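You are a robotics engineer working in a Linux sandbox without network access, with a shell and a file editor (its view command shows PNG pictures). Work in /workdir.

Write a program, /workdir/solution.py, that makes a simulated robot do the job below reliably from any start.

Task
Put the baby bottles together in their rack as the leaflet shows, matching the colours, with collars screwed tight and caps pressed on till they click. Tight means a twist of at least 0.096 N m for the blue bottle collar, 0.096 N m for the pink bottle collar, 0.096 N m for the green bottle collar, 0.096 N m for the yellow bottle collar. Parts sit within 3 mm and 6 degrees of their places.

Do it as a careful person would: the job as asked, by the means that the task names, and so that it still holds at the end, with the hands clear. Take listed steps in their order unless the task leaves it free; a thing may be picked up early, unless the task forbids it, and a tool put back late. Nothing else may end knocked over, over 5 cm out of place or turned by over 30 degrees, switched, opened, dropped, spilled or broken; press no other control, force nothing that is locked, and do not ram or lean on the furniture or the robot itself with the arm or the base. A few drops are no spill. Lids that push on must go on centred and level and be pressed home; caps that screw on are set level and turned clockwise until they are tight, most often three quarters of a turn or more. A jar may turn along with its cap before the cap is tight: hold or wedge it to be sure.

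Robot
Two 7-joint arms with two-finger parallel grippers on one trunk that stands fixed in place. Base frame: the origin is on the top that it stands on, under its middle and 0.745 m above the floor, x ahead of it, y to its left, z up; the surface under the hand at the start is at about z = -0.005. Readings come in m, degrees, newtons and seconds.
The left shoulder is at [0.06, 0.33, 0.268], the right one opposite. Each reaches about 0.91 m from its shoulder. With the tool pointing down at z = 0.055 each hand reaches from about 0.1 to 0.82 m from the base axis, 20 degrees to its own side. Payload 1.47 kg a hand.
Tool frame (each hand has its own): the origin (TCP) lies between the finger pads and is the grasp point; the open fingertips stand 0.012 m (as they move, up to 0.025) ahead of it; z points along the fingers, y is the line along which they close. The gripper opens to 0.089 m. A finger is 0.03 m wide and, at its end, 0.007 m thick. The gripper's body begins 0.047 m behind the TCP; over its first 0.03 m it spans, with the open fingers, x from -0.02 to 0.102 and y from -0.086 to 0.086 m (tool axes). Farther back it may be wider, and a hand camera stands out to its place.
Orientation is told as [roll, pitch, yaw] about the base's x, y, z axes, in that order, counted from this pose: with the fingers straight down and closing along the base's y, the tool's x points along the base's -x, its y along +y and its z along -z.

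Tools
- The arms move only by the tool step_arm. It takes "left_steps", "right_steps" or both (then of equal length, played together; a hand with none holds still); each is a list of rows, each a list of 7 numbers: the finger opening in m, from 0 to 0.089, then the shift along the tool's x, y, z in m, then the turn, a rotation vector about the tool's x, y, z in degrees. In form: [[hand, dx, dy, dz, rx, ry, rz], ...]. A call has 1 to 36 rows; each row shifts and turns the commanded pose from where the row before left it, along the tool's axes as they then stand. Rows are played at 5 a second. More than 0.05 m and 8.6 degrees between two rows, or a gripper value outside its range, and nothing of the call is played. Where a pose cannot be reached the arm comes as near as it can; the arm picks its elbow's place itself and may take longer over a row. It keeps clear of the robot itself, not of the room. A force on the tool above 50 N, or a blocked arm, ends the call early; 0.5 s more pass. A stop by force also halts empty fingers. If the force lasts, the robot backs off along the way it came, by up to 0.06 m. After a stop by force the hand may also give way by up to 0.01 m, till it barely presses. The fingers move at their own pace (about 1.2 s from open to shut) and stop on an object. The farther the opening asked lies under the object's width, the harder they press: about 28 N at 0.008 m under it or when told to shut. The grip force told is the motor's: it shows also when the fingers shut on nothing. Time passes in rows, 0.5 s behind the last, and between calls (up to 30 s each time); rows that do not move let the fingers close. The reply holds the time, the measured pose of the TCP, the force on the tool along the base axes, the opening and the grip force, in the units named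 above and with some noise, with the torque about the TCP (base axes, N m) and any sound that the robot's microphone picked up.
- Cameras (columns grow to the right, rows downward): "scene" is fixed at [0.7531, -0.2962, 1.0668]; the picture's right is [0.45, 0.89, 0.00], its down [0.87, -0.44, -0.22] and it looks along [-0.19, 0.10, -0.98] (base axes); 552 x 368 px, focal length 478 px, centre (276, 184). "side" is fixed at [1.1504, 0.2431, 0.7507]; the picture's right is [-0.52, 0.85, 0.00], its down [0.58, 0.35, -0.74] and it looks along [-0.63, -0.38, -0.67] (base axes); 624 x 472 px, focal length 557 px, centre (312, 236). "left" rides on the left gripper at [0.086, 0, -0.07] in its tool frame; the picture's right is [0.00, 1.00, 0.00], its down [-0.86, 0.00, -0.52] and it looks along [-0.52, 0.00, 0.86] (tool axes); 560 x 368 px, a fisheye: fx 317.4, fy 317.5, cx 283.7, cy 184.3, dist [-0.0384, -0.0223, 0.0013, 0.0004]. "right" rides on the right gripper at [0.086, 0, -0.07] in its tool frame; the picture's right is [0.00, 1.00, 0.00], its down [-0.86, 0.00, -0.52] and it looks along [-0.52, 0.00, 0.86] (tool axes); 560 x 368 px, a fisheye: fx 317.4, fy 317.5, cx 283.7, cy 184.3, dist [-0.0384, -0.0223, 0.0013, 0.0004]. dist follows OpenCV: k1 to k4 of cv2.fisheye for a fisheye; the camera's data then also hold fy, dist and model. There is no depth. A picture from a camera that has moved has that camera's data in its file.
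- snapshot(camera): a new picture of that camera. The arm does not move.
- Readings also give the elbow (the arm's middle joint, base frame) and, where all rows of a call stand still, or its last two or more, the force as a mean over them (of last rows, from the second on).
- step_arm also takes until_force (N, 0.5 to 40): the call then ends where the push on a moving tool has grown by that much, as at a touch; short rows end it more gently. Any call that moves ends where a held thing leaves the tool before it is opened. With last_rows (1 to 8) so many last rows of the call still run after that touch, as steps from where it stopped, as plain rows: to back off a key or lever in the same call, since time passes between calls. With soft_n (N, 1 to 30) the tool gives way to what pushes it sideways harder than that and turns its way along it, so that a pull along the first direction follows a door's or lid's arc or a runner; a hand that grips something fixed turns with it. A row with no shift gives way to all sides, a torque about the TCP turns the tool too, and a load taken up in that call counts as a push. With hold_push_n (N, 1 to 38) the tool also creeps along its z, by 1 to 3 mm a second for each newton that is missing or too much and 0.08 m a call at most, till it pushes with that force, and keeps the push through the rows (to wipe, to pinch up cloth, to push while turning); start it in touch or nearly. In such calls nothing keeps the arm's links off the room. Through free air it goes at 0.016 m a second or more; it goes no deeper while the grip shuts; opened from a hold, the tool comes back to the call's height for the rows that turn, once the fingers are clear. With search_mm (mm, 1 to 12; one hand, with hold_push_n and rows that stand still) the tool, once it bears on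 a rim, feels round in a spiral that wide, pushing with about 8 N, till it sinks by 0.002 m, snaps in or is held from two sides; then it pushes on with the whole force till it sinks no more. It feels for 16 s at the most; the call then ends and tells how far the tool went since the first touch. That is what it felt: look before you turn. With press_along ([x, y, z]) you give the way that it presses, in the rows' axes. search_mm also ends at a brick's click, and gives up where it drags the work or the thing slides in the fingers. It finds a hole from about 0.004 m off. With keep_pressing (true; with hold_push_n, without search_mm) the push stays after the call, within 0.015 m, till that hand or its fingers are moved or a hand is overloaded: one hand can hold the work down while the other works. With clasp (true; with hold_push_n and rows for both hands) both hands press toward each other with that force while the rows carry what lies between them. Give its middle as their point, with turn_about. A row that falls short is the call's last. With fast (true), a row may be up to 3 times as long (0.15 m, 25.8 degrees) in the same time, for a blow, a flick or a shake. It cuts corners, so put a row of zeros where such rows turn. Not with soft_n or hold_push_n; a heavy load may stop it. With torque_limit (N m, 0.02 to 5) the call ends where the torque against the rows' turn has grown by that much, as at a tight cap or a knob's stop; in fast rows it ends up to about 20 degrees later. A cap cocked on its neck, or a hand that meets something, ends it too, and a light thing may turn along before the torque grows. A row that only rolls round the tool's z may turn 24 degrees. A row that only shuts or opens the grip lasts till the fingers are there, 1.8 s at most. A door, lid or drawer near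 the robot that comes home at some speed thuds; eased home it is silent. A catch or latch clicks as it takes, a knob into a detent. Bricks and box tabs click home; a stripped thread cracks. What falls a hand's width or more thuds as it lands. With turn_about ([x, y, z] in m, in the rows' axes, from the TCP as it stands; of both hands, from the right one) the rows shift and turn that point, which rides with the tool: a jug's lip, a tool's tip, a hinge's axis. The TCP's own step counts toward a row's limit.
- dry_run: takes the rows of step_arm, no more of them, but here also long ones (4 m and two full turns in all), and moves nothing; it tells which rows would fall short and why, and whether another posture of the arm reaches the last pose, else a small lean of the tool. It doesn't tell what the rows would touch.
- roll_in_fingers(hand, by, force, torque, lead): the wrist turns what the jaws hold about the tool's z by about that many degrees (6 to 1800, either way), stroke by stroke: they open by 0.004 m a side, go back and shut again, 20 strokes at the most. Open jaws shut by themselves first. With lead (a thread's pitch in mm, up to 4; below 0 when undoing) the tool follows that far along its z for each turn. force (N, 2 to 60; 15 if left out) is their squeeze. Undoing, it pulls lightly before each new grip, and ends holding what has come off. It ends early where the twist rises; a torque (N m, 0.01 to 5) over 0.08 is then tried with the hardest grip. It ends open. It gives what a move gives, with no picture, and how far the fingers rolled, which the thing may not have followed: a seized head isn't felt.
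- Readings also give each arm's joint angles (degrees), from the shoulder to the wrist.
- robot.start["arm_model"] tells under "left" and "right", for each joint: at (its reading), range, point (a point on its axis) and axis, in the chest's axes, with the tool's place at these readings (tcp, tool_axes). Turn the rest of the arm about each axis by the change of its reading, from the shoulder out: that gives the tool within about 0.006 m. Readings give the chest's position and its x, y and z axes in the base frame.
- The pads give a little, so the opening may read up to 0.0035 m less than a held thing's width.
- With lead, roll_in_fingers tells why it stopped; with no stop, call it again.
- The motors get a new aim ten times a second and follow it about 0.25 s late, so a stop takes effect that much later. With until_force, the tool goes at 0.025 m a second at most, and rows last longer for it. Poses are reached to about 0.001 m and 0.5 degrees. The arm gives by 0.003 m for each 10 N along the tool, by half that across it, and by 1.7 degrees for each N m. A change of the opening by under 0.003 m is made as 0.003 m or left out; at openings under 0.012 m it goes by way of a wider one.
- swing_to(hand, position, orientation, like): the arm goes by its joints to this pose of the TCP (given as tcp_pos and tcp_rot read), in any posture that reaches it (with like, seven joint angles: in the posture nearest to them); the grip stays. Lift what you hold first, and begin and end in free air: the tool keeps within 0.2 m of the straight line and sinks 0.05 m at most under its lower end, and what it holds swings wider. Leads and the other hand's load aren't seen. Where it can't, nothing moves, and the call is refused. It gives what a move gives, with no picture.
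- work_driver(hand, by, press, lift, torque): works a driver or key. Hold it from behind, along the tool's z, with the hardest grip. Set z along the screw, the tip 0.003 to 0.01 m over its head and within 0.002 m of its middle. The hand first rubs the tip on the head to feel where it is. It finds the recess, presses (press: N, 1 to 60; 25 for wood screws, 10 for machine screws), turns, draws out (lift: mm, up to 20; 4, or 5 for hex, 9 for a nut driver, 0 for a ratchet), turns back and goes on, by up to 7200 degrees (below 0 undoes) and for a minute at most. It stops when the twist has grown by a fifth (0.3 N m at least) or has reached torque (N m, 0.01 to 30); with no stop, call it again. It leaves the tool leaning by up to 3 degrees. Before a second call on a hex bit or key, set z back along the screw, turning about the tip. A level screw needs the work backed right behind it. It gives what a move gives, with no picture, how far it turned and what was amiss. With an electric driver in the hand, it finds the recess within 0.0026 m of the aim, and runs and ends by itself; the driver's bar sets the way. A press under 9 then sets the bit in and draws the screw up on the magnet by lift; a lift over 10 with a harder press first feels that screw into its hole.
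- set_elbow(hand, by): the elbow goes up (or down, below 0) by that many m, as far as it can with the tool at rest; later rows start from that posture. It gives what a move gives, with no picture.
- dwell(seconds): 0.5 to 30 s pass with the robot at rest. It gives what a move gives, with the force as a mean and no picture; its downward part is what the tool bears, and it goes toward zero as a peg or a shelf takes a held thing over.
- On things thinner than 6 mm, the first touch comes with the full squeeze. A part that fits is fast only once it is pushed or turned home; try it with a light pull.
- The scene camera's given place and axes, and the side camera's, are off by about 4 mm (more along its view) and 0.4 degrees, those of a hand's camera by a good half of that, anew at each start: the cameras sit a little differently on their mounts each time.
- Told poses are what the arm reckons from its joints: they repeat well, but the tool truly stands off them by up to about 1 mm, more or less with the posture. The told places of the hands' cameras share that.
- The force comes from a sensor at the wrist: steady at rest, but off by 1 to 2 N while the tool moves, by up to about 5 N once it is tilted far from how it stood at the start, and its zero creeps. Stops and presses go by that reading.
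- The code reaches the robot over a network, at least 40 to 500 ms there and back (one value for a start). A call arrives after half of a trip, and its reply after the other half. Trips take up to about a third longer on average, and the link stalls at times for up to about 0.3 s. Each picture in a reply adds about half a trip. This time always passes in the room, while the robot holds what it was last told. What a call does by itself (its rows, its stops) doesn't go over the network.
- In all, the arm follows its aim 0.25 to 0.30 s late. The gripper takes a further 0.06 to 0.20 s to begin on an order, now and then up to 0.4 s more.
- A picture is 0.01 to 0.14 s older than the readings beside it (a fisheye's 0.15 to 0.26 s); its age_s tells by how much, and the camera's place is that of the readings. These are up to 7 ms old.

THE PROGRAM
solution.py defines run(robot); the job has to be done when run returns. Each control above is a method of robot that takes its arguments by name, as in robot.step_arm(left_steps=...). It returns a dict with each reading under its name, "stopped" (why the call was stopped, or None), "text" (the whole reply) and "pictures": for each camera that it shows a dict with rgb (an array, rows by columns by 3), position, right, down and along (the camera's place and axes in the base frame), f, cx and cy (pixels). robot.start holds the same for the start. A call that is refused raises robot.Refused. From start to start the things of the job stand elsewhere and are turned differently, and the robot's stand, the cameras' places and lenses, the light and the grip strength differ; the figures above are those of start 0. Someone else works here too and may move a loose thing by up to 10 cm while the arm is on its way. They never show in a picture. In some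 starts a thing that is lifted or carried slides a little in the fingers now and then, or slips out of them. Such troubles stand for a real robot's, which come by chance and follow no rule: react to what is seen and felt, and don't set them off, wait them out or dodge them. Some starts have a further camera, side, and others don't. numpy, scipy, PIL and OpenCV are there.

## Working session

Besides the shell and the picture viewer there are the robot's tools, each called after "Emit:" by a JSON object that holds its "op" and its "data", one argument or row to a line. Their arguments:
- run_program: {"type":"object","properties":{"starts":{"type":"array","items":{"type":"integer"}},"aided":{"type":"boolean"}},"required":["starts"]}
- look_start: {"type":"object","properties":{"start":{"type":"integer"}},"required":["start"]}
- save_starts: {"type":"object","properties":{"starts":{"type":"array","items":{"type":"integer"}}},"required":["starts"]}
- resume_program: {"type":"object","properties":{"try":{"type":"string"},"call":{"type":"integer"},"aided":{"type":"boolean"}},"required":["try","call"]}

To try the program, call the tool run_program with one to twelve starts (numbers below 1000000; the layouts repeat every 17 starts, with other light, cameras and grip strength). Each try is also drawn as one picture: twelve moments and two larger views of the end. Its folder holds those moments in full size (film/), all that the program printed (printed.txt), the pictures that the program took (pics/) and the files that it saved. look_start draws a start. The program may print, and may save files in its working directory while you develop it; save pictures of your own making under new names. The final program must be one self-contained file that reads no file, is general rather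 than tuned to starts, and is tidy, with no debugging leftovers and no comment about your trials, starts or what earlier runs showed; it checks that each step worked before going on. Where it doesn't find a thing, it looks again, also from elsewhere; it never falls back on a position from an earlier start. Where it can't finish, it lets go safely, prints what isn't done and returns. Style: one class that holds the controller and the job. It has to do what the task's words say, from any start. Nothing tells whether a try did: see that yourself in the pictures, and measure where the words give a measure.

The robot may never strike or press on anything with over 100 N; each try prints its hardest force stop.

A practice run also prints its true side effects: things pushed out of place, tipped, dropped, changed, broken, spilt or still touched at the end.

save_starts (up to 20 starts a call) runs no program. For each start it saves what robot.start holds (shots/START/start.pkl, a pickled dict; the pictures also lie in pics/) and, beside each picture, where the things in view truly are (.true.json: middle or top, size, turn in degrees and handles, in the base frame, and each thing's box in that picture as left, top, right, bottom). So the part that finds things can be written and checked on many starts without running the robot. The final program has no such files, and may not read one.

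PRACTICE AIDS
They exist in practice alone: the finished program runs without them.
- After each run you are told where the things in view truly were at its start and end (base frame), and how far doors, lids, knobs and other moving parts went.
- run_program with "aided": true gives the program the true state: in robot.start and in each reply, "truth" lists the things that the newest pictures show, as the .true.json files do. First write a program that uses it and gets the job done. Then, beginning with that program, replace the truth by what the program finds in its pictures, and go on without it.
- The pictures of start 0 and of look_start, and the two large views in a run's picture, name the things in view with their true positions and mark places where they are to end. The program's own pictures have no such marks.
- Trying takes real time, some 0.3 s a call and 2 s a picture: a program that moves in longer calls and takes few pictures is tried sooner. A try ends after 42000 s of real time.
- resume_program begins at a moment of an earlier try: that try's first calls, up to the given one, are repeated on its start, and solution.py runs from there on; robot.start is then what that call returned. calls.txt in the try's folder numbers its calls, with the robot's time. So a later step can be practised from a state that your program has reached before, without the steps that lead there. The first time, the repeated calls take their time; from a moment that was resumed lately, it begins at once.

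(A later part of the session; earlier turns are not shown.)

```bash
cd /workdir && cat dev/src/b_vision.py
```

```text
TINT, LIGHT, PLAIN = range(3)  # What marks an edge: the part's colour ends, it gets darker, or any change.
GLOSS = 0.002  # So far inside a part's outline, reflections may still wash out its colour.


def circle(count):
    angles = np.arange(count) * 2 * np.pi / count
    return np.stack([np.cos(angles), np.sin(angles), 0 * angles], axis=-1)


def edge_set(points, tangents, outward, role):
    """Rows of point, tangent, outward direction and role."""
    return np.concatenate([*np.broadcast_arrays(points, tangents, outward), np.full((len(points), 1), role)], axis=1)


def ring_edges(radius, height, outward, role, keep=True):
    radial = circle(48)[keep & (np.arange(48) % int(0.01 / radius + 1) == 0)]
    return edge_set(radial * radius + Z * height, np.cross(Z, radial), radial * outward[0] + Z * outward[1], role)


def line_edges(start, end, outward, role, spacing):
    count = max(1, int(np.linalg.norm(end - start) / spacing))
    return edge_set(start + (np.arange(count)[:, None] + 0.5) / count * (end - start), unit(end - start), outward, role)


def inside(kind, points, margin=0.0):
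    radii, heights = PROFILES[kind].T
    within = (points[..., 2] > -margin) & (points[..., 2] < heights[-1] + margin)
    return within & (np.hypot(points[..., 0], points[..., 1]) < np.interp(points[..., 2], heights, radii) + margin)


def silhouette(kind, eye):
    """The visible outline of a part as seen from a point, both in the part's own frame."""
    profile = PROFILES[kind]
    steps = np.diff(profile, axis=0)
    normals = np.vstack([(0, -1), unit(steps[:, ::-1] * (1, -1)), (0, 1)])
    anchors = np.vstack([profile[0], profile])
    levels = np.sum(normals * anchors, axis=1) - normals[:, 1] * eye[2]
    facing = normals[:, :1] * (circle(48) @ eye) > levels[:, None]
    sets = [ring_edges(*corner, normals[i] + normals[i + 1], TINT, facing[i] != facing[i + 1])
            for i, corner in enumerate(profile)]
    for corner, step, normal, level in zip(profile, steps, normals[1:], levels[1:]):
        reach = normal[0] * np.hypot(*eye[:2])
        if abs(level) < reach:
            for angle in np.arctan2(eye[1], eye[0]) + np.arccos(level / reach) * np.array([1, -1]):
                plane = np.array([(np.cos(angle), np.sin(angle), 0), Z])
                sets.append(line_edges(corner @ plane, (corner + step) @ plane, normal @ plane, TINT, 0.003))
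    edges = np.concatenate(sets)
    trail = unit(eye - edges[:, :3])[:, None] * np.arange(0.002, 0.05, 0.0015)[:, None]
    edges[inside(kind, edges[:, None, :3] - trail, -0.0002).any(axis=1), 9] = PLAIN
    return edges[~inside(kind, edges[:, None, :3] + trail, -0.0002).any(axis=1)]


def hole_offset(colour):
    return Y * HOLE_PITCH * (COLOURS.index(colour) - 1.5)


def model_edges(kind, eye):
    """The edges that a thing should show to an eye, in the thing's own frame."""
    if kind == "rack":
        (near, far), (_, end) = RACK_OUTLINE
        sets = [ring_edges(HOLE_RADIUS, 0, (-1, 0), LIGHT) + np.r_[hole_offset(c), np.zeros(7)] for c in COLOURS]
        for side, x in ((-1, near), (1, far)):
            sets.append(line_edges(X * x - Y * 0.14, X * x + Y * 0.14, X * side, LIGHT, 0.008))
            sets.append(line_edges(Y * side * end - X * 0.024, Y * side * end + X * 0.03, Y * side, LIGHT, 0.004))
        return np.concatenate(sets)
    sets = [silhouette(kind, eye)]
    radius, top = PROFILES[kind][-1]
    if kind == "collar" and eye[2] > top:
        sets.append(ring_edges(COLLAR_BORE, top, (-1, 0), PLAIN))
    if kind == "bottle":
        sets[0][:, 9] = PLAIN
        body = PROFILES[kind][:, 0].max()
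        front = circle(48) @ eye > body + 0.08 * np.linalg.norm(eye)
        sets += [ring_edges(body, BAND[0], (0, -1), TINT, front), ring_edges(body, BAND[1], (0, 1), TINT, front)]
        if eye[2] > top + 0.2 * np.linalg.norm(eye):
            sets += [ring_edges(radius, top, (1, 0), LIGHT), ring_edges(NECK_BORE, top, (-1, 0), LIGHT)]
    return np.concatenate(sets)


def middle(thing):
    return to_base(thing, Z * PROFILES[thing.kind][-1, 1] / 2) if thing.kind in PROFILES else thing.place


def hidden_by(things, eye, points):
    """Which points lie behind one of these parts, as seen from the eye."""
    hidden = np.zeros(len(points), bool)
    rays = unit(eye - points)
    for thing in things:
        nearest = np.sum((middle(thing) - points) * rays, axis=1)
        close = np.linalg.norm(points + rays * nearest[:, None] - middle(thing), axis=1) < 0.06
        if close.any():
            depths = np.maximum(nearest[close, None] + np.arange(-0.055, 0.056, 0.005), 0.004)
            trail = points[close, None] + rays[close, None] * depths[..., None]
            hidden[close] |= inside(thing.kind, to_local(thing, trail), 0.001).any(axis=1)
    return hidden


def match_edges(thing, view, reach, others):
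    """Looks across each of the thing's edges, up to `reach` pixels away, for that edge in the picture."""
    edges = model_edges(thing.kind, to_local(thing, view.place))
    squash = getattr(thing, "squash", np.eye(3))
    points = to_base(thing, edges[:, :3] @ squash)
    pixels = project(view, points)
    usable = sample(view.free, pixels[None])[0] > 0.99
    usable[usable] = ~hidden_by([o for o in others if o is not thing and o.kind in PROFILES], view.place, points[usable])
    if usable.sum() < 8:
        return None
    edges, points, pixels = edges[usable], points[usable], pixels[usable]
    tangents, roles = edges[:, 3:6] @ squash @ thing.axes.T, edges[:, 9]
    across = unit((project(view, points + 1e-4 * tangents) - pixels)[:, ::-1] * (1, -1))
    outward = project(view, points + 1e-4 * edges[:, 6:9] @ thing.axes.T) - pixels
    across *= np.where(np.sum(outward * across, axis=1) < 0, -1, 1)[:, None]
    offsets = np.arange(-2 * reach - 4, 2 * reach + 5) / 2
    lines = pixels[:, None] + offsets[:, None] * across[:, None]
    rgb = cv2.remap(view.rgb, lines.astype(np.float32), None, cv2.INTER_CUBIC, borderMode=cv2.BORDER_REPLICATE)
    change = rgb[:, 2:-6] - rgb[:, 6:-2]
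    strength = np.where(roles[:, None] == LIGHT, np.maximum(change @ (1.0, 0.5, 0.2), 0), np.linalg.norm(change, axis=2))
    ending = np.ones_like(strength)
    if (roles == TINT).any():
        gloss = across * GLOSS * view.focal[0] / np.linalg.norm(middle(thing) - view.place)
        outer, inner = (sample(tint(view, thing.colour), line[roles == TINT]) for line in (lines, lines - gloss[:, None]))
        ending[roles == TINT] = np.clip(np.maximum(outer, inner)[:, :-8] - outer[:, 8:], 0, 1)
    free = sample(view.free, lines)
    offsets = offsets[4:-4]
    response = strength * np.clip(3 * ending, 0.05, 1) * free[:, 2:-6] * free[:, 6:-2]
    best = 1 + np.argmax((np.sqrt(response) * np.exp(-0.5 * (offsets / reach) ** 2))[:, 1:-1], axis=1)
    before, peak, after = (response[np.arange(len(best)), best + step] for step in (-1, 0, 1))
    found = offsets[best] + np.clip(0.25 * (after - before) / np.maximum(2 * peak - before - after, 1e-3), -0.5, 0.5)
    rays = camera_rays(view, pixels + found[:, None] * across) @ view.axes.T
    trust = np.clip(peak / 12 - 0.2, 0, 1) * np.where(roles == PLAIN, min(0.5, 1.5 / reach), 1)
    return Record(points=points, planes=unit(np.cross(rays, tangents)), trust=trust, roles=roles, found=found,
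                  ending=ending[:, 2 * reach], view=view)


def solve_edges(jacobian, misses, trust, spread, moved, scale):
    """One robust least-squares step; `spread` holds each parameter near the value that it had at first."""
    step = np.zeros(len(spread))
    for width in (2 * scale, scale, scale):
        weights = trust / (1 + ((misses + jacobian @ step) / width) ** 2)
        normal = jacobian.T @ (weights[:, None] * jacobian) + np.diag(spread ** -2.0)
        step = -np.linalg.solve(normal, jacobian.T @ (weights * misses) + moved / spread ** 2)
    return step


def edge_equations(match, pivot):
    """Each edge's miss in pixels, and how it changes with the thing's pose and with the camera's mounting."""
    view = match.view
    sight = match.points - view.place
    planes = match.planes * view.focal[0] / np.linalg.norm(sight, axis=1, keepdims=True)
    pose = np.hstack([planes, np.radians(np.cross(match.points - pivot, planes))])
    mounting = -np.hstack([planes @ view.axes, np.radians(np.cross(sight, planes)) @ view.axes])
    return np.sum(sight * planes, axis=1), pose, mounting, match.trust


def fit(thing, views, spread, reaches=(8, 5, 3, 2, 2), others=(), axes=np.eye(3), mounting=None, riders=()):
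    """Moves a thing's model until its edges lie on those in the views, and scores the result from 0 to 1.

    `spread` tells how far it may shift (m) along and turn (degrees) about these `axes`. `others` may hide it,
    `riders` move with it. A `mounting` error that is given is fitted too, in place.
    """
    thing, riders = changed(thing, score=0.0), [relative(thing, rider) for rider in riders]
    spread = np.maximum(np.r_[spread, np.repeat([0.003, 0.3], 3) * (mounting is not None)], 1e-7)
    moved = np.zeros(12)
    for reach in reaches:
        pieces = [thing] + [absolute(thing, rider) for rider in riders]
        matches = [match for view in views for piece in pieces if (match := match_edges(piece, view, reach, [*others, *pieces]))]
        if not matches:
            return thing
        pivot = middle(thing)
        misses, pose, camera, trust = map(np.concatenate, zip(*(edge_equations(m, pivot) for m in matches)))
        jacobian = np.hstack([pose[:, :3] @ axes, pose[:, 3:] @ axes, camera])
        step = solve_edges(jacobian, misses, trust, spread, moved, reach / 3)
        moved += step
        rotation = turn(axes @ step[3:6])
        thing.place = pivot + axes @ step[:3] + rotation @ (thing.place - pivot)
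        thing.axes = rotation @ thing.axes
        if mounting is not None:
            mounting += step[6:]
            for view in views:
                mount(view, mounting)
    thing.score = likeness(matches)
    return thing


def likeness(matches):
    """The share of a model's edges that the pictures bear out."""
    roles, found, trust, ending = (np.concatenate([getattr(match, name) for match in matches])
                                   for name in ("roles", "found", "trust", "ending"))
    weights = np.choose(roles.astype(int), (1.0, 0.5, 0.25))
    borne = np.exp(-(found / 1.3) ** 4) * np.clip(3 * trust, 0, 1) * np.clip(2.5 * ending, 0, 1)
    return float(np.sum(weights * borne) / (weights.sum() + 5))


def seen_from_above(views, maps, xs, ys, height, frame=BASE):
    """The mean of these per-view maps over a level grid."""
    points = to_base(frame, grid(xs, ys, [height])).reshape(len(xs), len(ys), 3)
    total, count = 0, 0
    for view, image in zip(views, maps):
        values = sample(np.dstack([image * view.free, view.free]), project(view, points))
        total, count = total + values[..., 0], count + values[..., 1]
    return total / (count + 0.05)


def find_rack(views, height):
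    """Finds the rack roughly, as a bar of its size that has more red light than the teal mat on all four sides."""
    xs, ys, span = np.arange(0.2, 0.9, 0.003), np.arange(-0.6, 0.6, 0.003), np.arange(-60, 61) * 0.003
    reds = [np.log(view.rgb + 10) @ np.float32([3, -1, -1]) for view in views]
    level = seen_from_above(views, [red - np.median(red) for red in reds], xs, ys, height)
    limits, best = np.array(RACK_OUTLINE), []
    for yaw in range(-60, 61, 2):
        local = grid(span, span) @ turn(Z * yaw)[:2, :2]
        gaps = np.hstack([limits[:, 0] - local, local - limits[:, 1]]).T.reshape(4, len(span), -1)
        scores = 1
        for gap in np.where(gaps == gaps.max(axis=0), gaps, 1):
            rim, border = (gap < 0) & (gap > -0.012), (gap > 0) & (gap < 0.015)
            scores = scores * np.clip(cv2.filter2D(level, -1, np.float32(rim / rim.sum() - border / border.sum())), 0.02, 1)
        row, column = np.unravel_index(scores.argmax(), scores.shape)
        best.append((scores.max(), xs[row], ys[column], yaw))
    _, x, y, yaw = max(best)
    return Record(kind="rack", place=np.array([x, y, height]), axes=turn(Z * yaw))
```

```bash
cd /workdir && cat dev/src/c_find.py
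```

```text
# After white balance: the hues over which a colour fades in and out, and the saturations over which it fades in.
HUES = {"pink": ((-62, -48, -8, 6), (0.10, 0.24)), "green": ((82, 98, 148, 164), (0.13, 0.28)),
        "blue": ((198, 207, 228, 242), (0.16, 0.36)), "yellow": ((36, 41, 62, 76), (0.26, 0.50)),
        "tan": ((28, 34, 48, 62), (0.12, 0.44)), "teal": ((155, 168, 200, 210), (0.05, 0.2))}


def tint(view, colour):
    """How much each pixel has this colour, from 0 to 1."""
    if colour not in view.tints:
        hue, saturation, value = cv2.split(cv2.cvtColor(view.rgb / view.white, cv2.COLOR_RGB2HSV))
        hues, saturations = HUES[colour]
        view.tints[colour] = np.float32(np.interp((hue + 90) % 360 - 90, hues, (0, 1, 1, 0))
                                        * np.interp(saturation * value / (value + 6), saturations, (0, 1)))
    return view.tints[colour]


def white_of(rack, views):
    """The camera's colour cast, read from the rack's white top."""
    points = to_base(rack, grid((-0.028, 0, 0.03), (-HOLE_PITCH, 0, HOLE_PITCH), [0]))[None]
    colours = np.concatenate([sample(v.rgb * v.free[..., None], project(v, points))[0] for v in views])
    colours = colours[colours.min(axis=1) > 60]
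    colours = colours[colours.max(axis=1) <= max(245, np.percentile(colours.max(axis=1), 20))]
    return np.median(colours / colours.mean(axis=1, keepdims=True), axis=0)


def surface(thing):
    """Points spread over a part's outside."""
    radii, heights = PROFILES[thing.kind].T
    levels = np.union1d(heights, np.arange(0, heights[-1], 0.008))
    rings = np.interp(levels, heights, radii)[:, None, None] * circle(24) + levels[:, None, None] * Z
    return to_base(thing, rings.reshape(-1, 3))


def colour_spots(views, colour, area, height, radii, taken, count):
    """The places at this height where the views best agree on a ring or disc of the colour."""
    cell = 0.004
    xs, ys = (np.arange(*span, cell) for span in area)
    level = seen_from_above(views, [tint(view, colour) for view in views], xs, ys, height)
    distance = np.linalg.norm(grid(*[np.arange(-12, 13) * cell] * 2), axis=1).reshape(25, 25)
    shape, around = (distance >= radii[0]) & (distance <= radii[1]), np.abs(distance - radii[1] - 0.012) < 0.005
    scores = cv2.filter2D(level, -1, np.float32(shape / shape.sum() - around / around.sum())).ravel()
    places, spots = grid(xs, ys, [height]), []
    for place in taken:
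        scores[np.linalg.norm(places[:, :2] - place[:2], axis=1) < 0.028] = 0
    while len(spots) < count and scores.max() > 0.05:
        spots.append(places[scores.argmax()])
        scores[np.linalg.norm(places - spots[-1], axis=1) < 0.025] = 0
    return spots


# Where each part shows most of its colour: the height over its foot, and the inner and outer radius there.
COLOURED = {"bottle": (0.063, 0.021, 0.028), "teat": (0.010, 0, 0.016), "collar": (0.013, 0.014, 0.024),
            "cap": (0.021, 0, 0.021)}
# Scores at which a thing is surely or likely found, and under which it is gone from where it was.
SURE, LIKELY = 0.7, 0.45
GONE = {"rack": 0.38, "bottle": 0.3, "teat": 0.18, "collar": 0.25, "cap": 0.15}
SLIDING = (0.005, 0.005, 0, 0, 0, 0)


def likeliest(things):
    return max(things, key=lambda thing: thing.score)


def nearest_views(views, spot):
    showing = [view for view in views if sample(view.free, project(view, spot)[None, None]) > 0.5]
    return sorted(showing, key=lambda view: np.linalg.norm(view.place - spot))[:6]


def refit(guess, views, others):
    """Fits a part from a rough guess, in the nearest views that show it."""
    part = changed(guess, views=nearest_views(views, middle(guess)))
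    near = [other for other in others if np.linalg.norm(other.place - middle(guess)) < 0.2]
    part = fit(part, part.views, (0.01, 0.01, 0.004, 10, 10, 10), (12, 8, 5, 3), near)
    if part.score > 0.15:
        part = fit(part, part.views, (0.01, 0.01, 0.004, 10, 10, 10), (5, 3, 2, 2), near)
    return part


def search(seat, views, mat, loose, placed, guesses):
    """The best match for the part that belongs on this seat, wherever and however it lies; None if none is likely."""
    kind, colour = seat.kind, seat.colour
    height, *radii = COLOURED[kind]
    rivals = loose + [other for other in placed if other.kind == kind]
    taken = [to_base(other, Z * COLOURED[other.kind][0]) for other in rivals]
    area, level = mat.place[:2, None] + ((-0.36, 0.4), (-0.52, 0.52)), mat.place[2]
    leaning, fallen = list(turn(circle(6) * 35) @ Z), [*circle(10), -Z]

    def trial(place, axis):
        part = refit(Record(kind=kind, colour=colour, place=place, axes=axes_along(axis)), views, loose + placed)
        lowest = surface(part)[:, 2].min()
        resting = -0.016 < lowest - level < RACK_HEIGHT + 0.006
        perched = abs(lowest - seat.place[2] - 0.005) < 0.02 and abs(to_local(mat, middle(part))[0]) < 0.04
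        apart = all(np.linalg.norm(middle(part) - middle(other)) > 0.024 for other in (rivals if perched else loose + placed))
        return changed(part, score=part.score * (resting or perched) * apart)

    def batches():
        for guess in guesses:
            yield [trial(guess.place, guess.axes[:, 2])]
        for spot_height, shape, axes in ((level + height - 0.003, radii, [Z]),
                                         (level + (0.036 if kind == "bottle" else 0.016), (0, 0.012), fallen),
                                         (level + height * 0.9, (0, 0.014), leaning),
                                         (seat.place[2] + height + 0.005, (0, 0.014), [Z] + leaning + fallen)):
            for spot in colour_spots(views, colour, area, spot_height, shape, taken, 5):
                spot = spot - Z * 0.014 * (kind == "bottle" and axes is fallen)
                yield [trial(spot - height * axis, axis) for axis in axes]

    best = Record(score=0)
    for batch in batches():
        part = likeliest(batch)
        if part.score > max(best.score, 0.3):
            spot = to_base(part, Z * height)
            best = likeliest([part] + [trial(spot - height * axis, axis) for axis in leaning @ part.axes.T if part.score < 0.82])
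        if best.score > SURE:
            break
    return best if best.score > LIKELY else None


# The leaflet's coloured discs and caps: how far each lies across the sheet from its middle, and up the sheet.
LEAFLET_MARKS = {"blue": ((0.074, 0.069), (-0.073, 0.109)), "pink": ((0.108, 0.069), (-0.042, 0.102)),
                 "green": ((0.142, 0.069), (-0.011, 0.095)), "yellow": ((0.176, 0.069), (0.021, 0.087))}
SHEET_AXES = np.array([Y, turn(Y * -28) @ Z])


def find_leaflet(views, rack):
    """Points spread over the leaflet, which leans behind the rack and is found by its coloured marks."""
    table = rack.place[2] - RACK_HEIGHT - MAT_THICKNESS
    places = to_base(rack, grid(np.arange(-0.28, -0.05, 0.003), np.arange(-0.15, 0.15, 0.003), [table - rack.place[2]]))
    turns = rack.axes @ turn(np.outer(np.arange(-20, 21), Z))
    scores = 0
    for colour, marks in LEAFLET_MARKS.items():
        maps = [np.dstack([cv2.GaussianBlur(tint(v, colour), (0, 0), 3) * v.free, v.free]) for v in views]
        for mark in marks @ SHEET_AXES:
            seen = sum(sample(image, project(v, places[:, None] + turns @ mark)) for v, image in zip(views, maps))
            scores = scores + seen[..., 0] / (seen[..., 1] + 0.3)
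    place, yaw = np.unravel_index(scores.argmax(), scores.shape)
    sheet = grid(np.linspace(-0.214, 0.214, 37), np.linspace(0, 0.305, 31)) @ SHEET_AXES
    return to_base(Record(place=places[place], axes=turns[yaw]), sheet)


def find_mat(views, rack):
    """The mat, which lies square under the rack, with its limits along the rack's x and y."""
    mat = Record(place=rack.place - Z * RACK_HEIGHT, axes=rack.axes)
    spans = np.arange(-0.25, 0.35, 0.002), np.arange(-0.55, 0.55, 0.002)
    teal = seen_from_above(views, [tint(view, "teal") for view in views], *spans, 0, mat) > 0.5
    mat.limits = np.array([span[share > share.max() / 3][[0, -1]] for span, share in zip(spans, (teal.sum(1), teal.sum(0)))])
    return mat


def floor_height(mat, points, margin=0.0):
    """The height of the mat, taken as wider by the margin, or else of the table under these points."""
    local = to_local(mat, points)[..., :2]
    beside = np.maximum(mat.limits[:, 0] - local, local - mat.limits[:, 1]).max(axis=-1) > margin
    return mat.place[2] - MAT_THICKNESS * beside


def settle(part, views, mat, others):
    """Rests a part on the mat or the table: upright, if the views bear that out as well as its fitted tilt."""
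    if (np.abs(to_local(mat, middle(part))[:2]) < np.max(RACK_OUTLINE, axis=1)).all():
        return part
    for _ in range(2):
        points = surface(part)
        gap = np.min(points[:, 2] - floor_height(mat, points, -0.004))
        if abs(gap) > 0.007:
            return part
        part = fit(shifted(part, -Z * gap), views, (0.005, 0.005, 0, 3, 3, 3), (4, 2, 2), others)
    if angle_between(part.axes[:, 2], Z) > 35:
        return part
    foot = np.append(middle(part)[:2], floor_height(mat, middle(part)))
    upright = fit(changed(part, place=foot, axes=np.eye(3)), views, SLIDING, (4, 2, 2), others)
    levels = floor_height(mat, part.place + circle(16) * (PROFILES[part.kind][:, 0].max() + 0.004))
    leans_off_mat = unit((levels.mean() - levels) @ circle(16)) @ part.axes[:, 2] > 0.13
    return upright if upright.score > (0.97 if leans_off_mat else 0.75) * part.score else part
```

```bash
cd /workdir && cat dev/src/d_arm.py
```

```text
def arm_pose(arm, angles):
    """The tool's poses and the joints' points and axes, for rows of joint angles."""
    axes, shift, joints, hinges = np.tile(np.eye(3), (len(angles), 1, 1)), arm.chest, [], []
    for point, axis, change in zip(arm.point, unit(arm.axis), (angles - arm.at).T):
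        joints.append(shift + axes @ point)
        hinges.append(axes @ axis)
        axes = axes @ turn(np.outer(change, axis))
        shift = joints[-1] - axes @ point
    return Record(place=shift + axes @ arm.tcp, axes=axes @ arm.tool_axes.T,
                  joints=np.stack(joints, axis=1), hinges=np.stack(hinges, axis=1))


# Joint angles between which the arm works well, with its elbow up and clear of its limits.
EASY_ANGLES = np.array([(-120, 120), (-60, 95), (-100, 1), (38, 174), (-125, 125), (-70, 150), (-165, 165)])


def joint_angles(arm, poses):
    """The joint angles for rows of tool poses, and which of the poses they reach.

    The third joint turns only by what the shoulder may not.
    """
    offsets = poses.place - arm.shoulder
    angles = np.tile([0.0, 10, 0, 100, 0, 70, 0], (len(offsets), 1))
    angles[:, 0] = -arm.side * np.degrees(np.arctan2(offsets[:, 1], offsets[:, 0]))
    for _ in range(25):
        heading = angles[:, 0] + angles[:, 2]
        angles[:, 0], angles[:, 2] = np.maximum(heading, arm.least_turn), np.minimum(heading - arm.least_turn, 0)
        now = arm_pose(arm, angles)
        miss = np.hstack([poses.place - now.place, 0.3 * (poses.axes - now.axes)[:, :, 2]])
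        jacobian = np.dstack([np.cross(now.hinges, now.place[:, None] - now.joints),
                              0.3 * np.cross(now.hinges, now.axes[:, None, :, 2])])
        jacobian[heading < arm.least_turn, 0] = jacobian[heading >= arm.least_turn, 2] = jacobian[:, 6] = 0
        step = np.linalg.solve(jacobian @ jacobian.swapaxes(1, 2) + 1e-4 * np.eye(7), jacobian @ miss[..., None])[..., 0]
        angles += np.degrees(step) / np.maximum(np.abs(step).max(axis=1, keepdims=True) / 0.3, 1)
    angles[:, 6] = np.sum(turn_vector(poses.axes @ now.axes.swapaxes(1, 2)) * now.hinges[:, 6], axis=1)
    easy = ((angles > EASY_ANGLES[:, 0]) & (angles < EASY_ANGLES[:, 1])).all(axis=1)
    own_side = np.minimum(arm.side * now.place[:, 1], arm.side * now.joints[:, 5, 1]) > -0.22
    return angles, easy & own_side & (np.linalg.norm(miss, axis=1) < 0.001)


def arm_balls(arm, poses):
    """Balls that cover the arm's links: their middles for each pose, and their radii."""
    shoulder, upper, elbow, wrist = poses.joints[:, [1, 2, 3, 5]].swapaxes(0, 1)
    inward, along = -arm.side * poses.hinges[:, 1], unit(upper - shoulder)
    middles = [shoulder + length * along + (0.08 - 0.3 * length) * inward for length in np.linspace(0, 0.125, 6)]
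    middles += [(elbow + wrist) / 2, (elbow + 3 * wrist) / 4, wrist]
    return np.stack(middles, axis=1), np.array([0.06] * 6 + [0.085, 0.075, 0.085])


def least_turn(arm, leaflet):
    """How far the shoulder may turn outward before it sweeps into the leaflet."""
    turns = np.arange(-90, 41)
    return max((t for t in turns if link_room(arm, np.array([(t, 20, 0, 0, 0, 0, 0)]), leaflet) < 0.014), default=turns[0])


# The palm, the wrist, the box at the palm's back, the camera's stalk and the camera, each with a margin.
HAND_BLOCKS = [((-0.041, 0.041), (-0.058, 0.058), (-0.150, -0.066)), ((-0.048, 0.048), (-0.048, 0.048), (-0.290, -0.150)),
               ((-0.064, -0.03), (-0.025, 0.025), (-0.128, -0.078)), ((0.03, 0.09), (-0.012, 0.012), (-0.108, -0.072)),
               ((0.066, 0.117), (-0.020, 0.020), (-0.106, -0.057))]


def hand_blocks(opening):
    links = ((-0.02, 0.02), (-opening / 2 - 0.042, opening / 2 + 0.042), (-0.09, -0.047))
    return np.array([*finger_blocks(opening), links, *HAND_BLOCKS])


COLUMN_RADIUS = 0.065
AMPLE = 0.018  # Room in m beyond which more makes no difference.


def block_room(poses, blocks, points):
    """How near these points come to blocks that ride on the tool through rows of poses."""
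    low, high = blocks[..., 0], blocks[..., 1]
    local = (points - poses.place[:, None]) @ poses.axes
    local = local[((local > low.min(axis=0) - AMPLE) & (local < high.max(axis=0) + AMPLE)).all(axis=-1), None]
    return np.linalg.norm(local - np.clip(local, low, high), axis=-1).min(initial=AMPLE)


def floor_room(poses, blocks, mat):
    """How far the blocks stay above the mat and the table, for each of the poses."""
    corners = poses.place[:, None] + np.vstack([grid(*block) for block in blocks]) @ poses.axes.swapaxes(1, 2)
    return (corners[..., 2] - floor_height(mat, corners, 0.003)).min(axis=1)


def link_room(arm, angles, points):
    """How near the arm's links come to those of the points that are not on its own column."""
    middles, radii = arm_balls(arm, arm_pose(arm, angles))
    points = points[np.linalg.norm((points - arm.shoulder)[:, :2], axis=1) > COLUMN_RADIUS + 0.001]
    return (cdist(middles.reshape(-1, 3), points).min(axis=1).reshape(-1, len(radii)) - radii).min()


# The ways to hold each part: the pads' place over its foot and its distance from the pads' edges, the part's width
# there, the opening that grips it, and whether it can be put in its place when held so.
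GRIPS = {"bottle": [Record(height=0.062, inset=0.011, width=0.050, squeeze=0.040, fits=True),
                    Record(height=0.030, inset=0.011, width=0.050, squeeze=0.040, fits=False)],
         "teat": [Record(height=0.0140, inset=0.005, width=0.026, squeeze=0.015, fits=True),
                  Record(height=0.0055, inset=0.005, width=0.036, squeeze=0.026, fits=False)],
         "collar": [Record(height=0.0085, inset=0.005, width=0.047, squeeze=0.035, fits=True)],
         "cap": [Record(height=0.018, inset=0.008, width=0.046, squeeze=0.038, fits=True)]}
MOST_SLANT = 63  # How far the tool may point away from straight down, in degrees.
SLACK = 0.022  # By so much the fingers open wider than the part.
# A part that is let go with less tilt than this comes to stand on its foot.
RIGHTING = {"bottle": 3, "teat": 30, "collar": 45, "cap": 25}


def grasps(part, grip, mat):
    """Tool poses that take a part by its sides, their lean from its axis, and how awkward each is."""
    spins, leans, corners = grid(np.arange(0, 360, 15), np.arange(-180, 180, 7.5), (0, -1, 1)).T
    axis = part.axes[:, 2]
    axes = axes_along(axis) @ tool_axes(spins + np.degrees(np.arctan2(axis[1], axis[0])), leans)
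    pads = np.outer(corners * (0.015 - grip.inset), X) + Z * (fingertip(grip.width) - grip.inset)
    poses = Record(place=to_base(part, Z * grip.height) - np.einsum("nij,nj->ni", axes, pads), axes=axes)
    lifts = np.maximum(0.0015 - floor_room(poses, finger_blocks(grip.width) + finger_blocks(grip.width + SLACK), mat), 0)
    poses = shifted(poses, np.outer(lifts, Z))
    slants = angle_between(axes[:, :, 2], -Z)
    costs = np.abs(leans) + 1.5 * np.maximum(slants - 45, 0) + 30 * np.abs(axes[:, 2, 1]) + 4 * np.abs(corners) + 5000 * lifts
    usable = (slants < MOST_SLANT - 1) & (lifts < 0.003)
    blocks, own = hand_blocks(grip.width + 0.003), surface(part)
    usable[usable] = [block_room(select(poses, [i]), blocks, own) > 0.001 for i in np.flatnonzero(usable)]
    return select(poses, usable), np.abs(leans[usable]), costs[usable]


def holding(held, target, axes):
    """The tool's pose, near these axes, that stands the held part upright with its foot on the target."""
    axes = axes_along(axes @ held.axes[:, 2]).T @ axes
    return Record(place=target - axes @ held.place, axes=axes)


def in_fingers(part, grip):
    """A part's pose in the tool frame once the closing fingers have centred it and squared it to their pads."""
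    axes = axes_along(unit(part.axes[:, 2] * (1, 0, 1)))
    return changed(part, place=to_base(part, Z * grip.height) * (1, 0, 1) - axes[:, 2] * grip.height, axes=axes, grip=grip)


def let_go(part, mat):
    """How a part comes to rest when it is let go on the mat."""
    if angle_between(part.axes[:, 2], Z) > RIGHTING[part.kind] + 5:
        return part
    return changed(part, place=np.append(part.place[:2], mat.place[2]), axes=np.eye(3))
```

```bash
cd /workdir && head -c 24000 dev/src/e_job.py
```

```text
# Heights of the parts' feet over the foot of their bottle: where they are set down, and where they end.
SET_DOWN = {"bottle": 0.0, "teat": 0.0945, "collar": 0.095, "cap": 0.103}
HOME = {"bottle": 0.0, "teat": 0.0945, "collar": 0.089, "cap": 0.102}
# How far a part that was set down may seem to lean, and the hand that sets it down, in degrees.
MOST_TILT = {"bottle": 6, "teat": 9, "collar": 8, "cap": 16}
MOST_LEAN = 31
RING_GRIP = 0.0368  # The TCP's height over a collar's foot when the fingertips rest on the step under its upper ring.
TIGHT = 0.16  # N m; a margin over the 0.096 that is asked for.
TRIES = 6
STILL = np.zeros(6)

# Places for the left camera, mirrored for the right one: x and y from the rack, z, and the tool's yaw and pitch.
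OVERVIEWS = (((0, 0.3, 0.42, 180, 10), (0.14, 0.3, 0.4, 180, 31), (0.14, 0.1, 0.4, 180, 31), (0, 0.1, 0.42, 180, 10)),
             ((-0.15, 0.4, 0.36, 250, 10), (0.2, 0.36, 0.3, 190, 31), (0.04, 0.2, 0.3, 180, 15), (0.2, 0.18, 0.3, 170, 31),
              (0.15, 0.02, 0.3, 150, 31), (-0.07, 0.06, 0.33, 180, 5)))
RACK_VIEWS = ((0, 0.2, 0.25, 260, -10), (0.1, 0.03, 0.26, 180, 0), (0, -0.14, 0.26, 80, 0))


class BottleAssembly:
    """Drives one arm at a time through the job. A step that goes wrong raises RuntimeError and is tried anew."""

    def __init__(self, robot):
        self.robot = robot
        self.troubles = RuntimeError, robot.Refused
        self.readings = robot.start
        self.arms = {}
        chest = np.array(robot.start["chest position"])
        for hand, side in SIDES.items():
            model = {name: np.array(value) for name, value in robot.start["arm_model"][hand].items()}
            self.arms[hand] = Record(**model, side=side, chest=chest, shoulder=chest + model["point"][0], least_turn=25,
                                     mounting=np.zeros(6), white=np.ones(3, np.float32))
        self.hand = "left"
        self.opening = OPEN
        self.held = None
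        self.clicked = False
        self.unloaded = 0.0
        self.rack = self.mat = None
        self.leaflet = np.empty((0, 3))
        self.loose = []
        self.placed, self.done = set(), set()
        self.mishaps = Counter()
        self.random = np.random.default_rng(0)

    # The job

    def run(self):
        try:
            self.prepare()
            for kind in PROFILES:
                for colour in COLOURS * TRIES:
                    if self.next_kind(colour) == kind:
                        self.attempt(kind, colour)
            self.park()
        except self.troubles as mishap:
            print(f"Stopped: {mishap}.")
        undone = [f"{kind} for the {colour} place" for kind in PROFILES for colour in COLOURS if (kind, colour) not in self.done]
        print("Not done: " + ", ".join(undone) + "." if undone else "All four bottles are put together.")

    def next_kind(self, colour):
        return next((kind for kind in PROFILES if (kind, colour) not in self.done), None)

    def attempt(self, kind, colour):
        try:
            self.assemble(kind, colour)
            self.done.add((kind, colour))
        except self.troubles as mishap:
            print(f"{kind} for the {colour} place: {mishap}.")
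            self.mishaps[kind, colour] += 1
            self.free_hand(self.seat(kind, colour))
            self.survey()

    def assemble(self, kind, colour):
        self.clicked = False
        if (kind, colour) not in self.placed:
            self.bring(kind, colour)
        part = self.examine(kind, colour)
        if kind == "collar":
            self.screw(part, self.seat(kind, colour))
        elif kind == "cap":
            self.press(part)

    def bring(self, kind, colour):
        """Takes a part to its place, by way of the mat if it has to be gripped anew."""
        seat = self.seat(kind, colour)
        for _ in range(7):
            plan = self.choose(seat, self.mishaps[kind, colour])
            if not self.pick(plan):
                continue
            if plan.direct and (way := self.plan_seating(kind, colour)):
                return self.put_in(kind, colour, way)
            self.put_aside(seat)
            self.survey()
        raise RuntimeError("found no grip that fits its place")

    def free_hand(self, seat):
        """Leaves the hand empty and above everything; what cannot be put aside is set down where it is."""
        for _ in range(3):
            try:
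                if not self.held:
                    self.grip(min(max(self.opening, self.reading("width") + 0.012), OPEN))
                self.withdraw()
                if self.held:
                    self.put_aside(seat)
                return
            except self.troubles as mishap:
                print(f"Freeing the hand: {mishap}.")
        if self.held:
            self.move(shifted(self.tool, Z * (self.mat.place - self.tool.place)), until_force=4)
            self.release(SLACK)

    # Picking and placing

    def pick(self, plan):
        """Takes a part and lifts it, unless it turns out not to lie as the plan has it; tells which."""
        self.use(plan.hand)
        self.grip(plan.grip.width + SLACK)
        self.travel(plan.hover)
        part, views, others = plan.part, [], self.parts(plan.part)
        for gap in (0.06, 0.0, 0.0):
            views.append(self.look())
            part = self.follow(part, views, others)
            shift = to_base(part, Z * plan.grip.height) - to_base(plan.part, Z * plan.grip.height)
            if np.linalg.norm(shift) > 0.006 or angle_between(part.axes[:, 2], plan.part.axes[:, 2]) > 9:
                vars(plan.part).update(vars(part), views=views + part.views)
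                self.move(changed(self.tool, place=plan.hover.place))
                return False
            if np.linalg.norm(plan.pose.place + shift - self.tool.place) > 0.002:
                self.approach(shifted(plan.pose, shift + plan.up * gap))
        self.grip(plan.grip.squeeze)
        self.loose = [other for other in self.loose if other is not plan.part]
        self.held = in_fingers(relative(self.tool, part), plan.grip)
        self.move(shifted(self.tool, plan.up * 0.02), 0.007)
        self.move(changed(self.tool, place=plan.hover.place))
        return True

    def put_in(self, kind, colour, way):
        self.travel(way.hover)
        entry, leeway = (HOLE_DEPTH + 0.008, 0.014) if kind == "bottle" else (0.013, 0.004)
        for _ in range(3):
            self.move(shifted(self.take_aim(kind, colour), Z * 0.065))
            pose = self.take_aim(kind, colour)
            self.move(shifted(pose, Z * 0.05))
            if not self.move(shifted(pose, Z * entry), until_force=5):
                self.touch(shifted(pose, -Z * 0.004))
            if self.tool.place[2] - pose.place[2] > 0.003:
                self.play([STILL] * 3, hold_push_n=5, search_mm=3, press_along=(-self.tool.axes[2]).tolist())
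                self.ease()
            if self.tool.place[2] - pose.place[2] < leeway:
                self.placed.add((kind, colour))
                return self.release(0.012)
            self.move(shifted(self.tool, Z * 0.08))
        raise RuntimeError("it does not go into its place")

    def take_aim(self, kind, colour):
        """Sees how the part sits in the fingers and where its place is, and gives the tool's pose to set it down."""
        view = self.look()
        self.see_held(view)
        if angle_between(self.held.axes[:, 2], self.tool.axes[2]) > 20:
            raise RuntimeError("it turned in the fingers")
        return holding(self.held, self.see_place(colour, [view]) + Z * SET_DOWN[kind], self.tool.axes)

    def put_aside(self, seat):
        """Sets the held part on a free spot of the mat, as near upright as the grip allows."""
        self.see_held(self.look())
        way = self.plan_aside(seat)
        self.travel(way.hover)
        if not self.move(shifted(way.pose, Z * 0.02), until_force=6):
            self.touch(shifted(way.pose, -Z * 0.005))
        self.loose.append(let_go(absolute(self.tool, self.held), self.mat))
        self.release(SLACK)

    def release(self, slack):
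        width, self.held = self.held.grip.width, None
        self.grip(width + slack)
        self.move(shifted(self.tool, Z * 0.03), 0.01)
        self.withdraw()

    # Screwing and pressing

    def screw(self, collar, seat):
        """Runs the collar down by its upper ring and tightens it; one that binds too high is backed off first."""
        for _ in range(10):
            height = collar.place[2]
            binds = self.twist(collar, 288, 24, 8) > 0.04 or collar.place[2] > height - 0.001
            if binds and self.tighten(collar):
                if collar.place[2] < seat.place[2] + 0.0025:
                    self.grip(0.056)
                    return self.withdraw()
                self.twist(collar, -288, -12, 18)
        raise RuntimeError("the collar does not come tight")

    def tighten(self, collar):
        """Tells whether the collar takes the full torque; where the bottle turns along, it is pressed down harder."""
        for force in (23, 30, 38):
            torque = self.twist(collar, 60, 3, force)
            if not 0.06 < torque < 0.85 * TIGHT:
                return torque > 0.06
        return False

    def grip_ring(self, collar, wound):
        """Grips the collar's upper ring, with the wrist wound back from its middle by so many degrees."""
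        self.grip(0.054)
        back = self.reading("joint angles")[6] * self.arm.side - wound
        self.play(np.tile(np.r_[0, 0, -0.004, 0, 0, back] / 14, (14, 1)))
        upright = axes_along(-self.tool.axes[:, 2]).T @ self.tool.axes
        for height in RING_GRIP + np.array([0, 0.003, -0.003]):
            self.approach(Record(place=collar.place + Z * (height + 0.004), axes=upright))
            self.approach(Record(place=collar.place + Z * height, axes=upright))
            self.grip(0.03)
            if abs(self.reading("width") - 0.040) < 0.003:
                return
            self.grip(0.054)
        raise RuntimeError("the fingers miss the collar's ring")

    def twist(self, collar, degrees, pace, force):
        """Turns the collar by one stroke under a push, notes how it sinks, and gives the torque that it took."""
        self.grip_ring(collar, degrees / 2)
        self.push(5, force)
        zero = self.reading("torque")[2]
        stopped = self.play([np.r_[STILL[:5], pace]] * int(degrees / pace), hold_push_n=force, torque_limit=TIGHT)
        torque = TIGHT if stopped and "torque" in self.readings["stopped"] else self.reading("torque")[2] - zero
        self.ease()
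        collar.place = np.append(collar.place[:2], self.tool.place[2] - RING_GRIP)
        return torque

    def press(self, cap):
        """Presses on the cap's top with shut fingers until it clicks."""
        top = changed(self.tool, place=middle(cap) + Z * (0.021 + fingertip(0)))
        self.move(shifted(top, Z * 0.02))
        self.grip(0)
        self.move(shifted(top, Z * 0.008))
        if not self.touch(shifted(top, -Z * 0.006)):
            raise RuntimeError("the fingers do not meet the cap")
        for force in (24, 31, 38):
            self.push(8, force)
            if self.clicked:
                break
        self.ease()
        self.withdraw()
        if not self.clicked:
            raise RuntimeError("the cap does not click")

    # Looking

    def prepare(self):
        """Finds the rack, the leaflet and the mat, measures how the cameras sit on their mounts, and finds the parts."""
        for self.hand in SIDES:
            self.move(shifted(self.tool, Z * max(0.34 - self.tool.place[2], 0)))
        self.use("left")
        views = []
        for x, y in ((0.46, 0.05), (0.5, -0.12), (0.5, 0.22), (0.62, 0.05)):
            self.travel(Record(place=np.array([x - 0.04, y, 0.33]), axes=tool_axes(180, 28)))
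            views.append(self.look())
            rack = fit(find_rack(views, 0.03), views, (0.02, 0.02, 0.02, 0, 0, 5), (10, 6, 4, 2, 2))
            if rack.score > LIKELY and len(views) > 1:
                break
        else:
            raise RuntimeError("the rack is not to be seen")
        self.rack, self.arm.white[:] = rack, white_of(rack, views)
        self.see_surroundings(views)
        views, racks = [], []
        for hand, arm in self.arms.items():
            own = self.look_from(hand, RACK_VIEWS[::-1] + OVERVIEWS[0][::-1])
            racks.append(fit(rack, own, (0.02, 0.02, 0.02, 0, 0, 5), (14, 10, 7, 5, 3, 2, 2, 2), mounting=arm.mounting))
            arm.white[:] = white_of(racks[-1], own)
            for view in own:
                mask_fingers(view, 2)
            views += own
        self.rack = changed(racks[0], place=np.mean([rack.place for rack in racks], axis=0))
        self.see_surroundings(views)
        self.survey(views)

    def see_surroundings(self, views):
        self.mat, self.leaflet = find_mat(views, self.rack), find_leaflet(views, self.rack)
        for arm in self.arms.values():
            arm.least_turn = least_turn(arm, self.leaflet)

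    def survey(self, views=()):
        """Finds the rack and all loose parts anew, looking from further places if one is missing."""
        for places in OVERVIEWS:
            if places is not OVERVIEWS[0] or not views:
                for hand in sorted(SIDES, key=lambda hand: hand != self.hand):
                    views = [*views, *self.look_from(hand, places)]
            guesses = (self.rack, (4, 3, 2, 2)), (find_rack(views, self.rack.place[2]), (12, 8, 5, 3, 2, 2))
            self.rack = likeliest(fit(guess, views, (0.01, 0.01, 0, 0, 0, 3), reaches, self.loose, riders=self.seated(COLOURS))
                                  for guess, reaches in guesses)
            if self.find_parts(views):
                return

    def find_parts(self, views):
        """Lists the loose parts, and tells whether all are there."""
        earlier, self.loose = self.loose, []
        placed = self.parts()
        for kind in ("bottle", "collar", "cap", "teat"):
            seats = [self.seat(kind, colour) for colour in COLOURS if (kind, colour) not in self.placed]
            for seat in seats:
                guesses = [part for part in earlier if (part.kind, part.colour) == (kind, seat.colour)]
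                if part := search(seat, views, self.mat, self.loose, placed, guesses):
                    self.loose.append(settle(part, views, self.mat, self.parts()))
        return len(self.loose) + len(self.placed) == len(PROFILES) * len(COLOURS)

    def look_from(self, hand, places):
        """Takes a picture from as near to each of these places as the arm can safely get."""
        self.use(hand)
        self.grip(OPEN)
        side, views = self.arm.side, []
        changes = grid((0, -0.05, 0.05, 0.1), (0, -0.06, 0.06, 0.12, 0.2), (0, 0.05), (0, -25, 25), (0, -15, 15))
        for place in places:
            x, y, z, yaws, pitches = (place + changes).T
            axes = self.rack.axes @ tool_axes(side * yaws, pitches)
            cameras = to_base(self.rack, np.stack([x, side * y, z - RACK_HEIGHT], axis=1))
            costs = np.abs(changes) @ (300, 300, 300, 0.6, 1)
            if way := self.plan(hand, Record(place=cameras - axes @ CAMERA_IN_TOOL, axes=axes), costs, OPEN):
                self.travel(way.pose)
                views.append(self.look())
        return views

    def look(self):
        self.call("dwell", seconds=0.5)
        self.unloaded = self.reading("contact_force")[2]
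        picture = self.robot.snapshot(camera=self.hand)["pictures"][self.hand]
        view = make_view(picture, self.hand, self.tool, self.reading("width"))
        view.white = self.arm.white
        if self.arm.mounting.any():
            mount(view, self.arm.mounting)
            mask_fingers(view, 3)
        return view

    def follow(self, part, views, others):
        """Refines a part's pose as the hand nears it, and makes sure that it is still there."""
        latest = fit(part, views[-1:], SLIDING, (8, 5, 3, 2, 2), others)
        if latest.score < GONE[part.kind] or np.linalg.norm(latest.place - part.place) > 0.01:
            raise RuntimeError("it is no longer where it was")
        every = part.views[:4] + views[-2:]
        part = settle(fit(part, every, (0.003, 0.003, 0.003, 5, 5, 5), (8, 5, 3, 2, 2), others), every, self.mat, others)
        return fit(part, views, SLIDING, (6, 4, 2, 2), others)

    def see_held(self, view):
        """Notes how the part sits in the fingers if it clearly slid down or turned there."""
        closing, across = self.tool.axes[:, 1], self.held.axes[1]
        down = unit(closing * closing[2] - Z)
        axes = np.stack([np.cross(closing, down), closing, down], axis=1)
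        squeezed = max(1 - self.reading("width") / self.held.grip.width, 0)
        part = changed(absolute(self.tool, self.held), squash=np.eye(3) - squeezed * np.outer(across, across))
        pads = Record(place=to_base(part, Z * part.grip.height), axes=np.eye(3))

        def scored(guess):
            return changed(guess, score=fit(guess, [view], (0.0005, 0.0005, 0.0005, 0, 0, 0), (3, 2, 2)).score)

        def trial(slide, swing):
            guess = absolute(Record(place=pads.place + down * slide, axes=turn(closing * swing)), relative(pads, part))
            return scored(fit(guess, [view], (0, 0.001, 0.003, 0, 3 * bool(swing), 0), (12, 8, 5, 3, 2), axes=axes))

        score, slides = scored(part).score, np.arange(0, PROFILES[part.kind][-1, 1] / 3, 0.004)
        for enough, changes in ((SURE, grid(slides, [0])), (LIKELY, grid(slides[:3:2], np.arange(-36, 37, 8)))):
            if score < enough:
                slid = likeliest(trial(*change) for change in changes)
                if slid.score > score + 0.15:
                    self.held = changed(relative(self.tool, slid), squash=np.eye(3))
                score = max(score, slid.score)

    def see_place(self, colour, views):
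        """Makes sure that the rack is where it was, and gives the place of the foot of this colour's bottle."""
        placed = self.seated(COLOURS)
        rack = fit(self.rack, views, (0.002, 0.002, 0, 0, 0, 1), (6, 4, 2, 2), self.parts(*placed), riders=placed)
        if rack.score < GONE["rack"]:
            raise RuntimeError("the rack is no longer where it was")
        self.rack = rack
        if not (stack := self.seated([colour])):
            return self.seat("bottle", colour).place
        bottle = fit(stack[0], views, (0.001, 0.001, 0, 0, 0, 0), (4, 3, 2, 2), self.parts(*stack), riders=stack[1:])
        if bottle.score < GONE["bottle"]:
            if ("collar", colour) not in self.done:
                self.placed -= {(kind, colour) for kind in PROFILES}
                self.done &= self.placed
            raise RuntimeError("the bottle is no longer where it was")
        return bottle.place

    def examine(self, kind, colour):
        """Looks at a placed part from two sides, and takes it for loose again unless it sits right."""
        foot, views = self.seat("bottle", colour).place, []
        if self.reach(self.hand, foot) > 0.62:
            self.use(min(SIDES, key=lambda hand: self.reach(hand, foot)))
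        for axes in sorted(self.rack.axes @ tool_axes(np.array([100, 260])), key=lambda axes: -np.sum(axes * self.tool.axes)):
            self.travel(Record(place=foot + Z * 0.195, axes=axes))
            views.append(self.look())
        foot, seat = self.see_place(colour, views), self.seat(kind, colour)
        guess = changed(seat, place=foot + Z * (SET_DOWN[kind] + HOME[kind]) / 2)
        part = fit(guess, views, (0.005, 0.005, 0.005, 5, 5, 5), (12, 8, 5, 3, 2, 2), self.parts(seat))
        place = guess.place + middle(part) - middle(guess)
        if (part.score < 0.35 or np.linalg.norm((place - foot)[:2]) > 0.005 or place[2] > foot[2] + SET_DOWN[kind] + 0.0035
                or angle_between(part.axes[:, 2], Z) > MOST_TILT[kind]):
            self.placed.remove((kind, colour))
            self.loose.append(part)
            raise RuntimeError("it does not sit right")
        return changed(seat, place=place)

    # What is where

    def seat(self, kind, colour):
        """A part as it is to end."""
        place = to_base(self.rack, hole_offset(colour) + Z * (HOME[kind] - HOLE_DEPTH))
        return Record(kind=kind, colour="tan" if kind == "teat" else colour, place=place, axes=np.eye(3))

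    def seated(self, colours):
        return [self.seat(kind, colour) for kind in PROFILES for colour in colours if (kind, colour) in self.placed]

    def parts(self, *but):
        """All parts, loose, placed or held, but for those that are given."""
        parts = self.loose + self.seated(COLOURS) + ([absolute(self.tool, self.held)] if self.held else [])
        return [part for part in parts if not any(np.array_equal(part.place, other.place) for other in but)]

    def obstacles(self, *but):
        """Points over all that the hand must keep off."""
        but = [absolute(self.tool, self.held)] if self.held else but
        clouds = [self.leaflet] + [surface(part) for part in self.parts(*but)]
        for arm in self.arms.values():
            clouds += [arm.shoulder + circle(24) * COLUMN_RADIUS - Z * drop for drop in np.arange(0.1, 0.27, 0.02)]
        if self.rack:
            clouds.append(to_base(self.rack, grid(*(np.arange(*span, 0.006) for span in RACK_OUTLINE), [0])))
        return np.vstack(clouds)

    def ceiling(self):
        """The height above which a part can be carried anywhere."""
        return self.mat.place[2] + (0.14 if all(kind == "bottle" for kind, _ in self.placed) else 0.175)

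    def reach(self, hand, place):
        return np.linalg.norm((place - self.arms[hand].shoulder)[..., :2], axis=-1)

    # Planning

    def plan(self, hand, poses, costs, opening, ups=Z, rise=0.0, but=()):
        """The best of these poses for the hand to come down to along `ups`, from `rise` higher; None if none will do."""
        arm, blocks, obstacles = self.arms[hand], hand_blocks(opening), self.obstacles(*but)
        ups = np.broadcast_to(ups, poses.place.shape)
        hovers = shifted(poses, ups * rise / ups[:, 2:])
        (low, reached), (high, above) = joint_angles(arm, poses), joint_angles(arm, hovers)
        usable = reached & above & (np.abs(low - high).max(axis=1) < 70) & (floor_room(poses, blocks[-6:], self.mat) > 0.005)
        costs = costs + np.abs(low[:, 6]) / 40 + np.maximum(np.abs(low[:, 4]) - 60, 0) / 4
        best = None
        for i in np.flatnonzero(usable)[np.argsort(costs[usable])]:
            if best and costs[i] >= best.cost:
                break
            way = Record(place=np.linspace(poses.place[i], hovers.place[i], int(rise / 0.02) + 1), axes=poses.axes[i])
            near = obstacles[np.linalg.norm(obstacles - poses.place[i], axis=1) < 0.4]
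            room = min(block_room(way, blocks, near), link_room(arm, np.array([low[i], high[i]]), obstacles))
            cost = costs[i] + 60 * (1 - room / AMPLE) ** 3
            if room > 0.003 and (not best or cost < best.cost):
                best = Record(hand=hand, pose=select(poses, i), hover=select(hovers, i), up=ups[i], cost=cost, index=i, room=room)
        return best

    def plan_grasp(self, part, seat, mishaps=0):
        """The best way to take a part that is bound for this seat; after mishaps others get a chance."""
        plans = []
        doubtful = angle_between(part.axes[:, 2], Z) > 3 and (part.kind == "teat" or mishaps > 0)
        for grip in GRIPS[part.kind]:
            poses, leans, costs = grasps(part, grip, self.mat)
            if not len(costs):
                continue
            costs = costs + self.random.uniform(0, 8 * mishaps, len(costs))
            closing = poses.axes[:, :, 1]
            ups = unit(unit(Z - closing * closing[:, 2:]) - poses.axes[:, :, 2])
            rise = max(self.ceiling() - surface(part)[:, 2].min(), 0.07)
            for hand in SIDES:
                direct = (leans < MOST_LE
```

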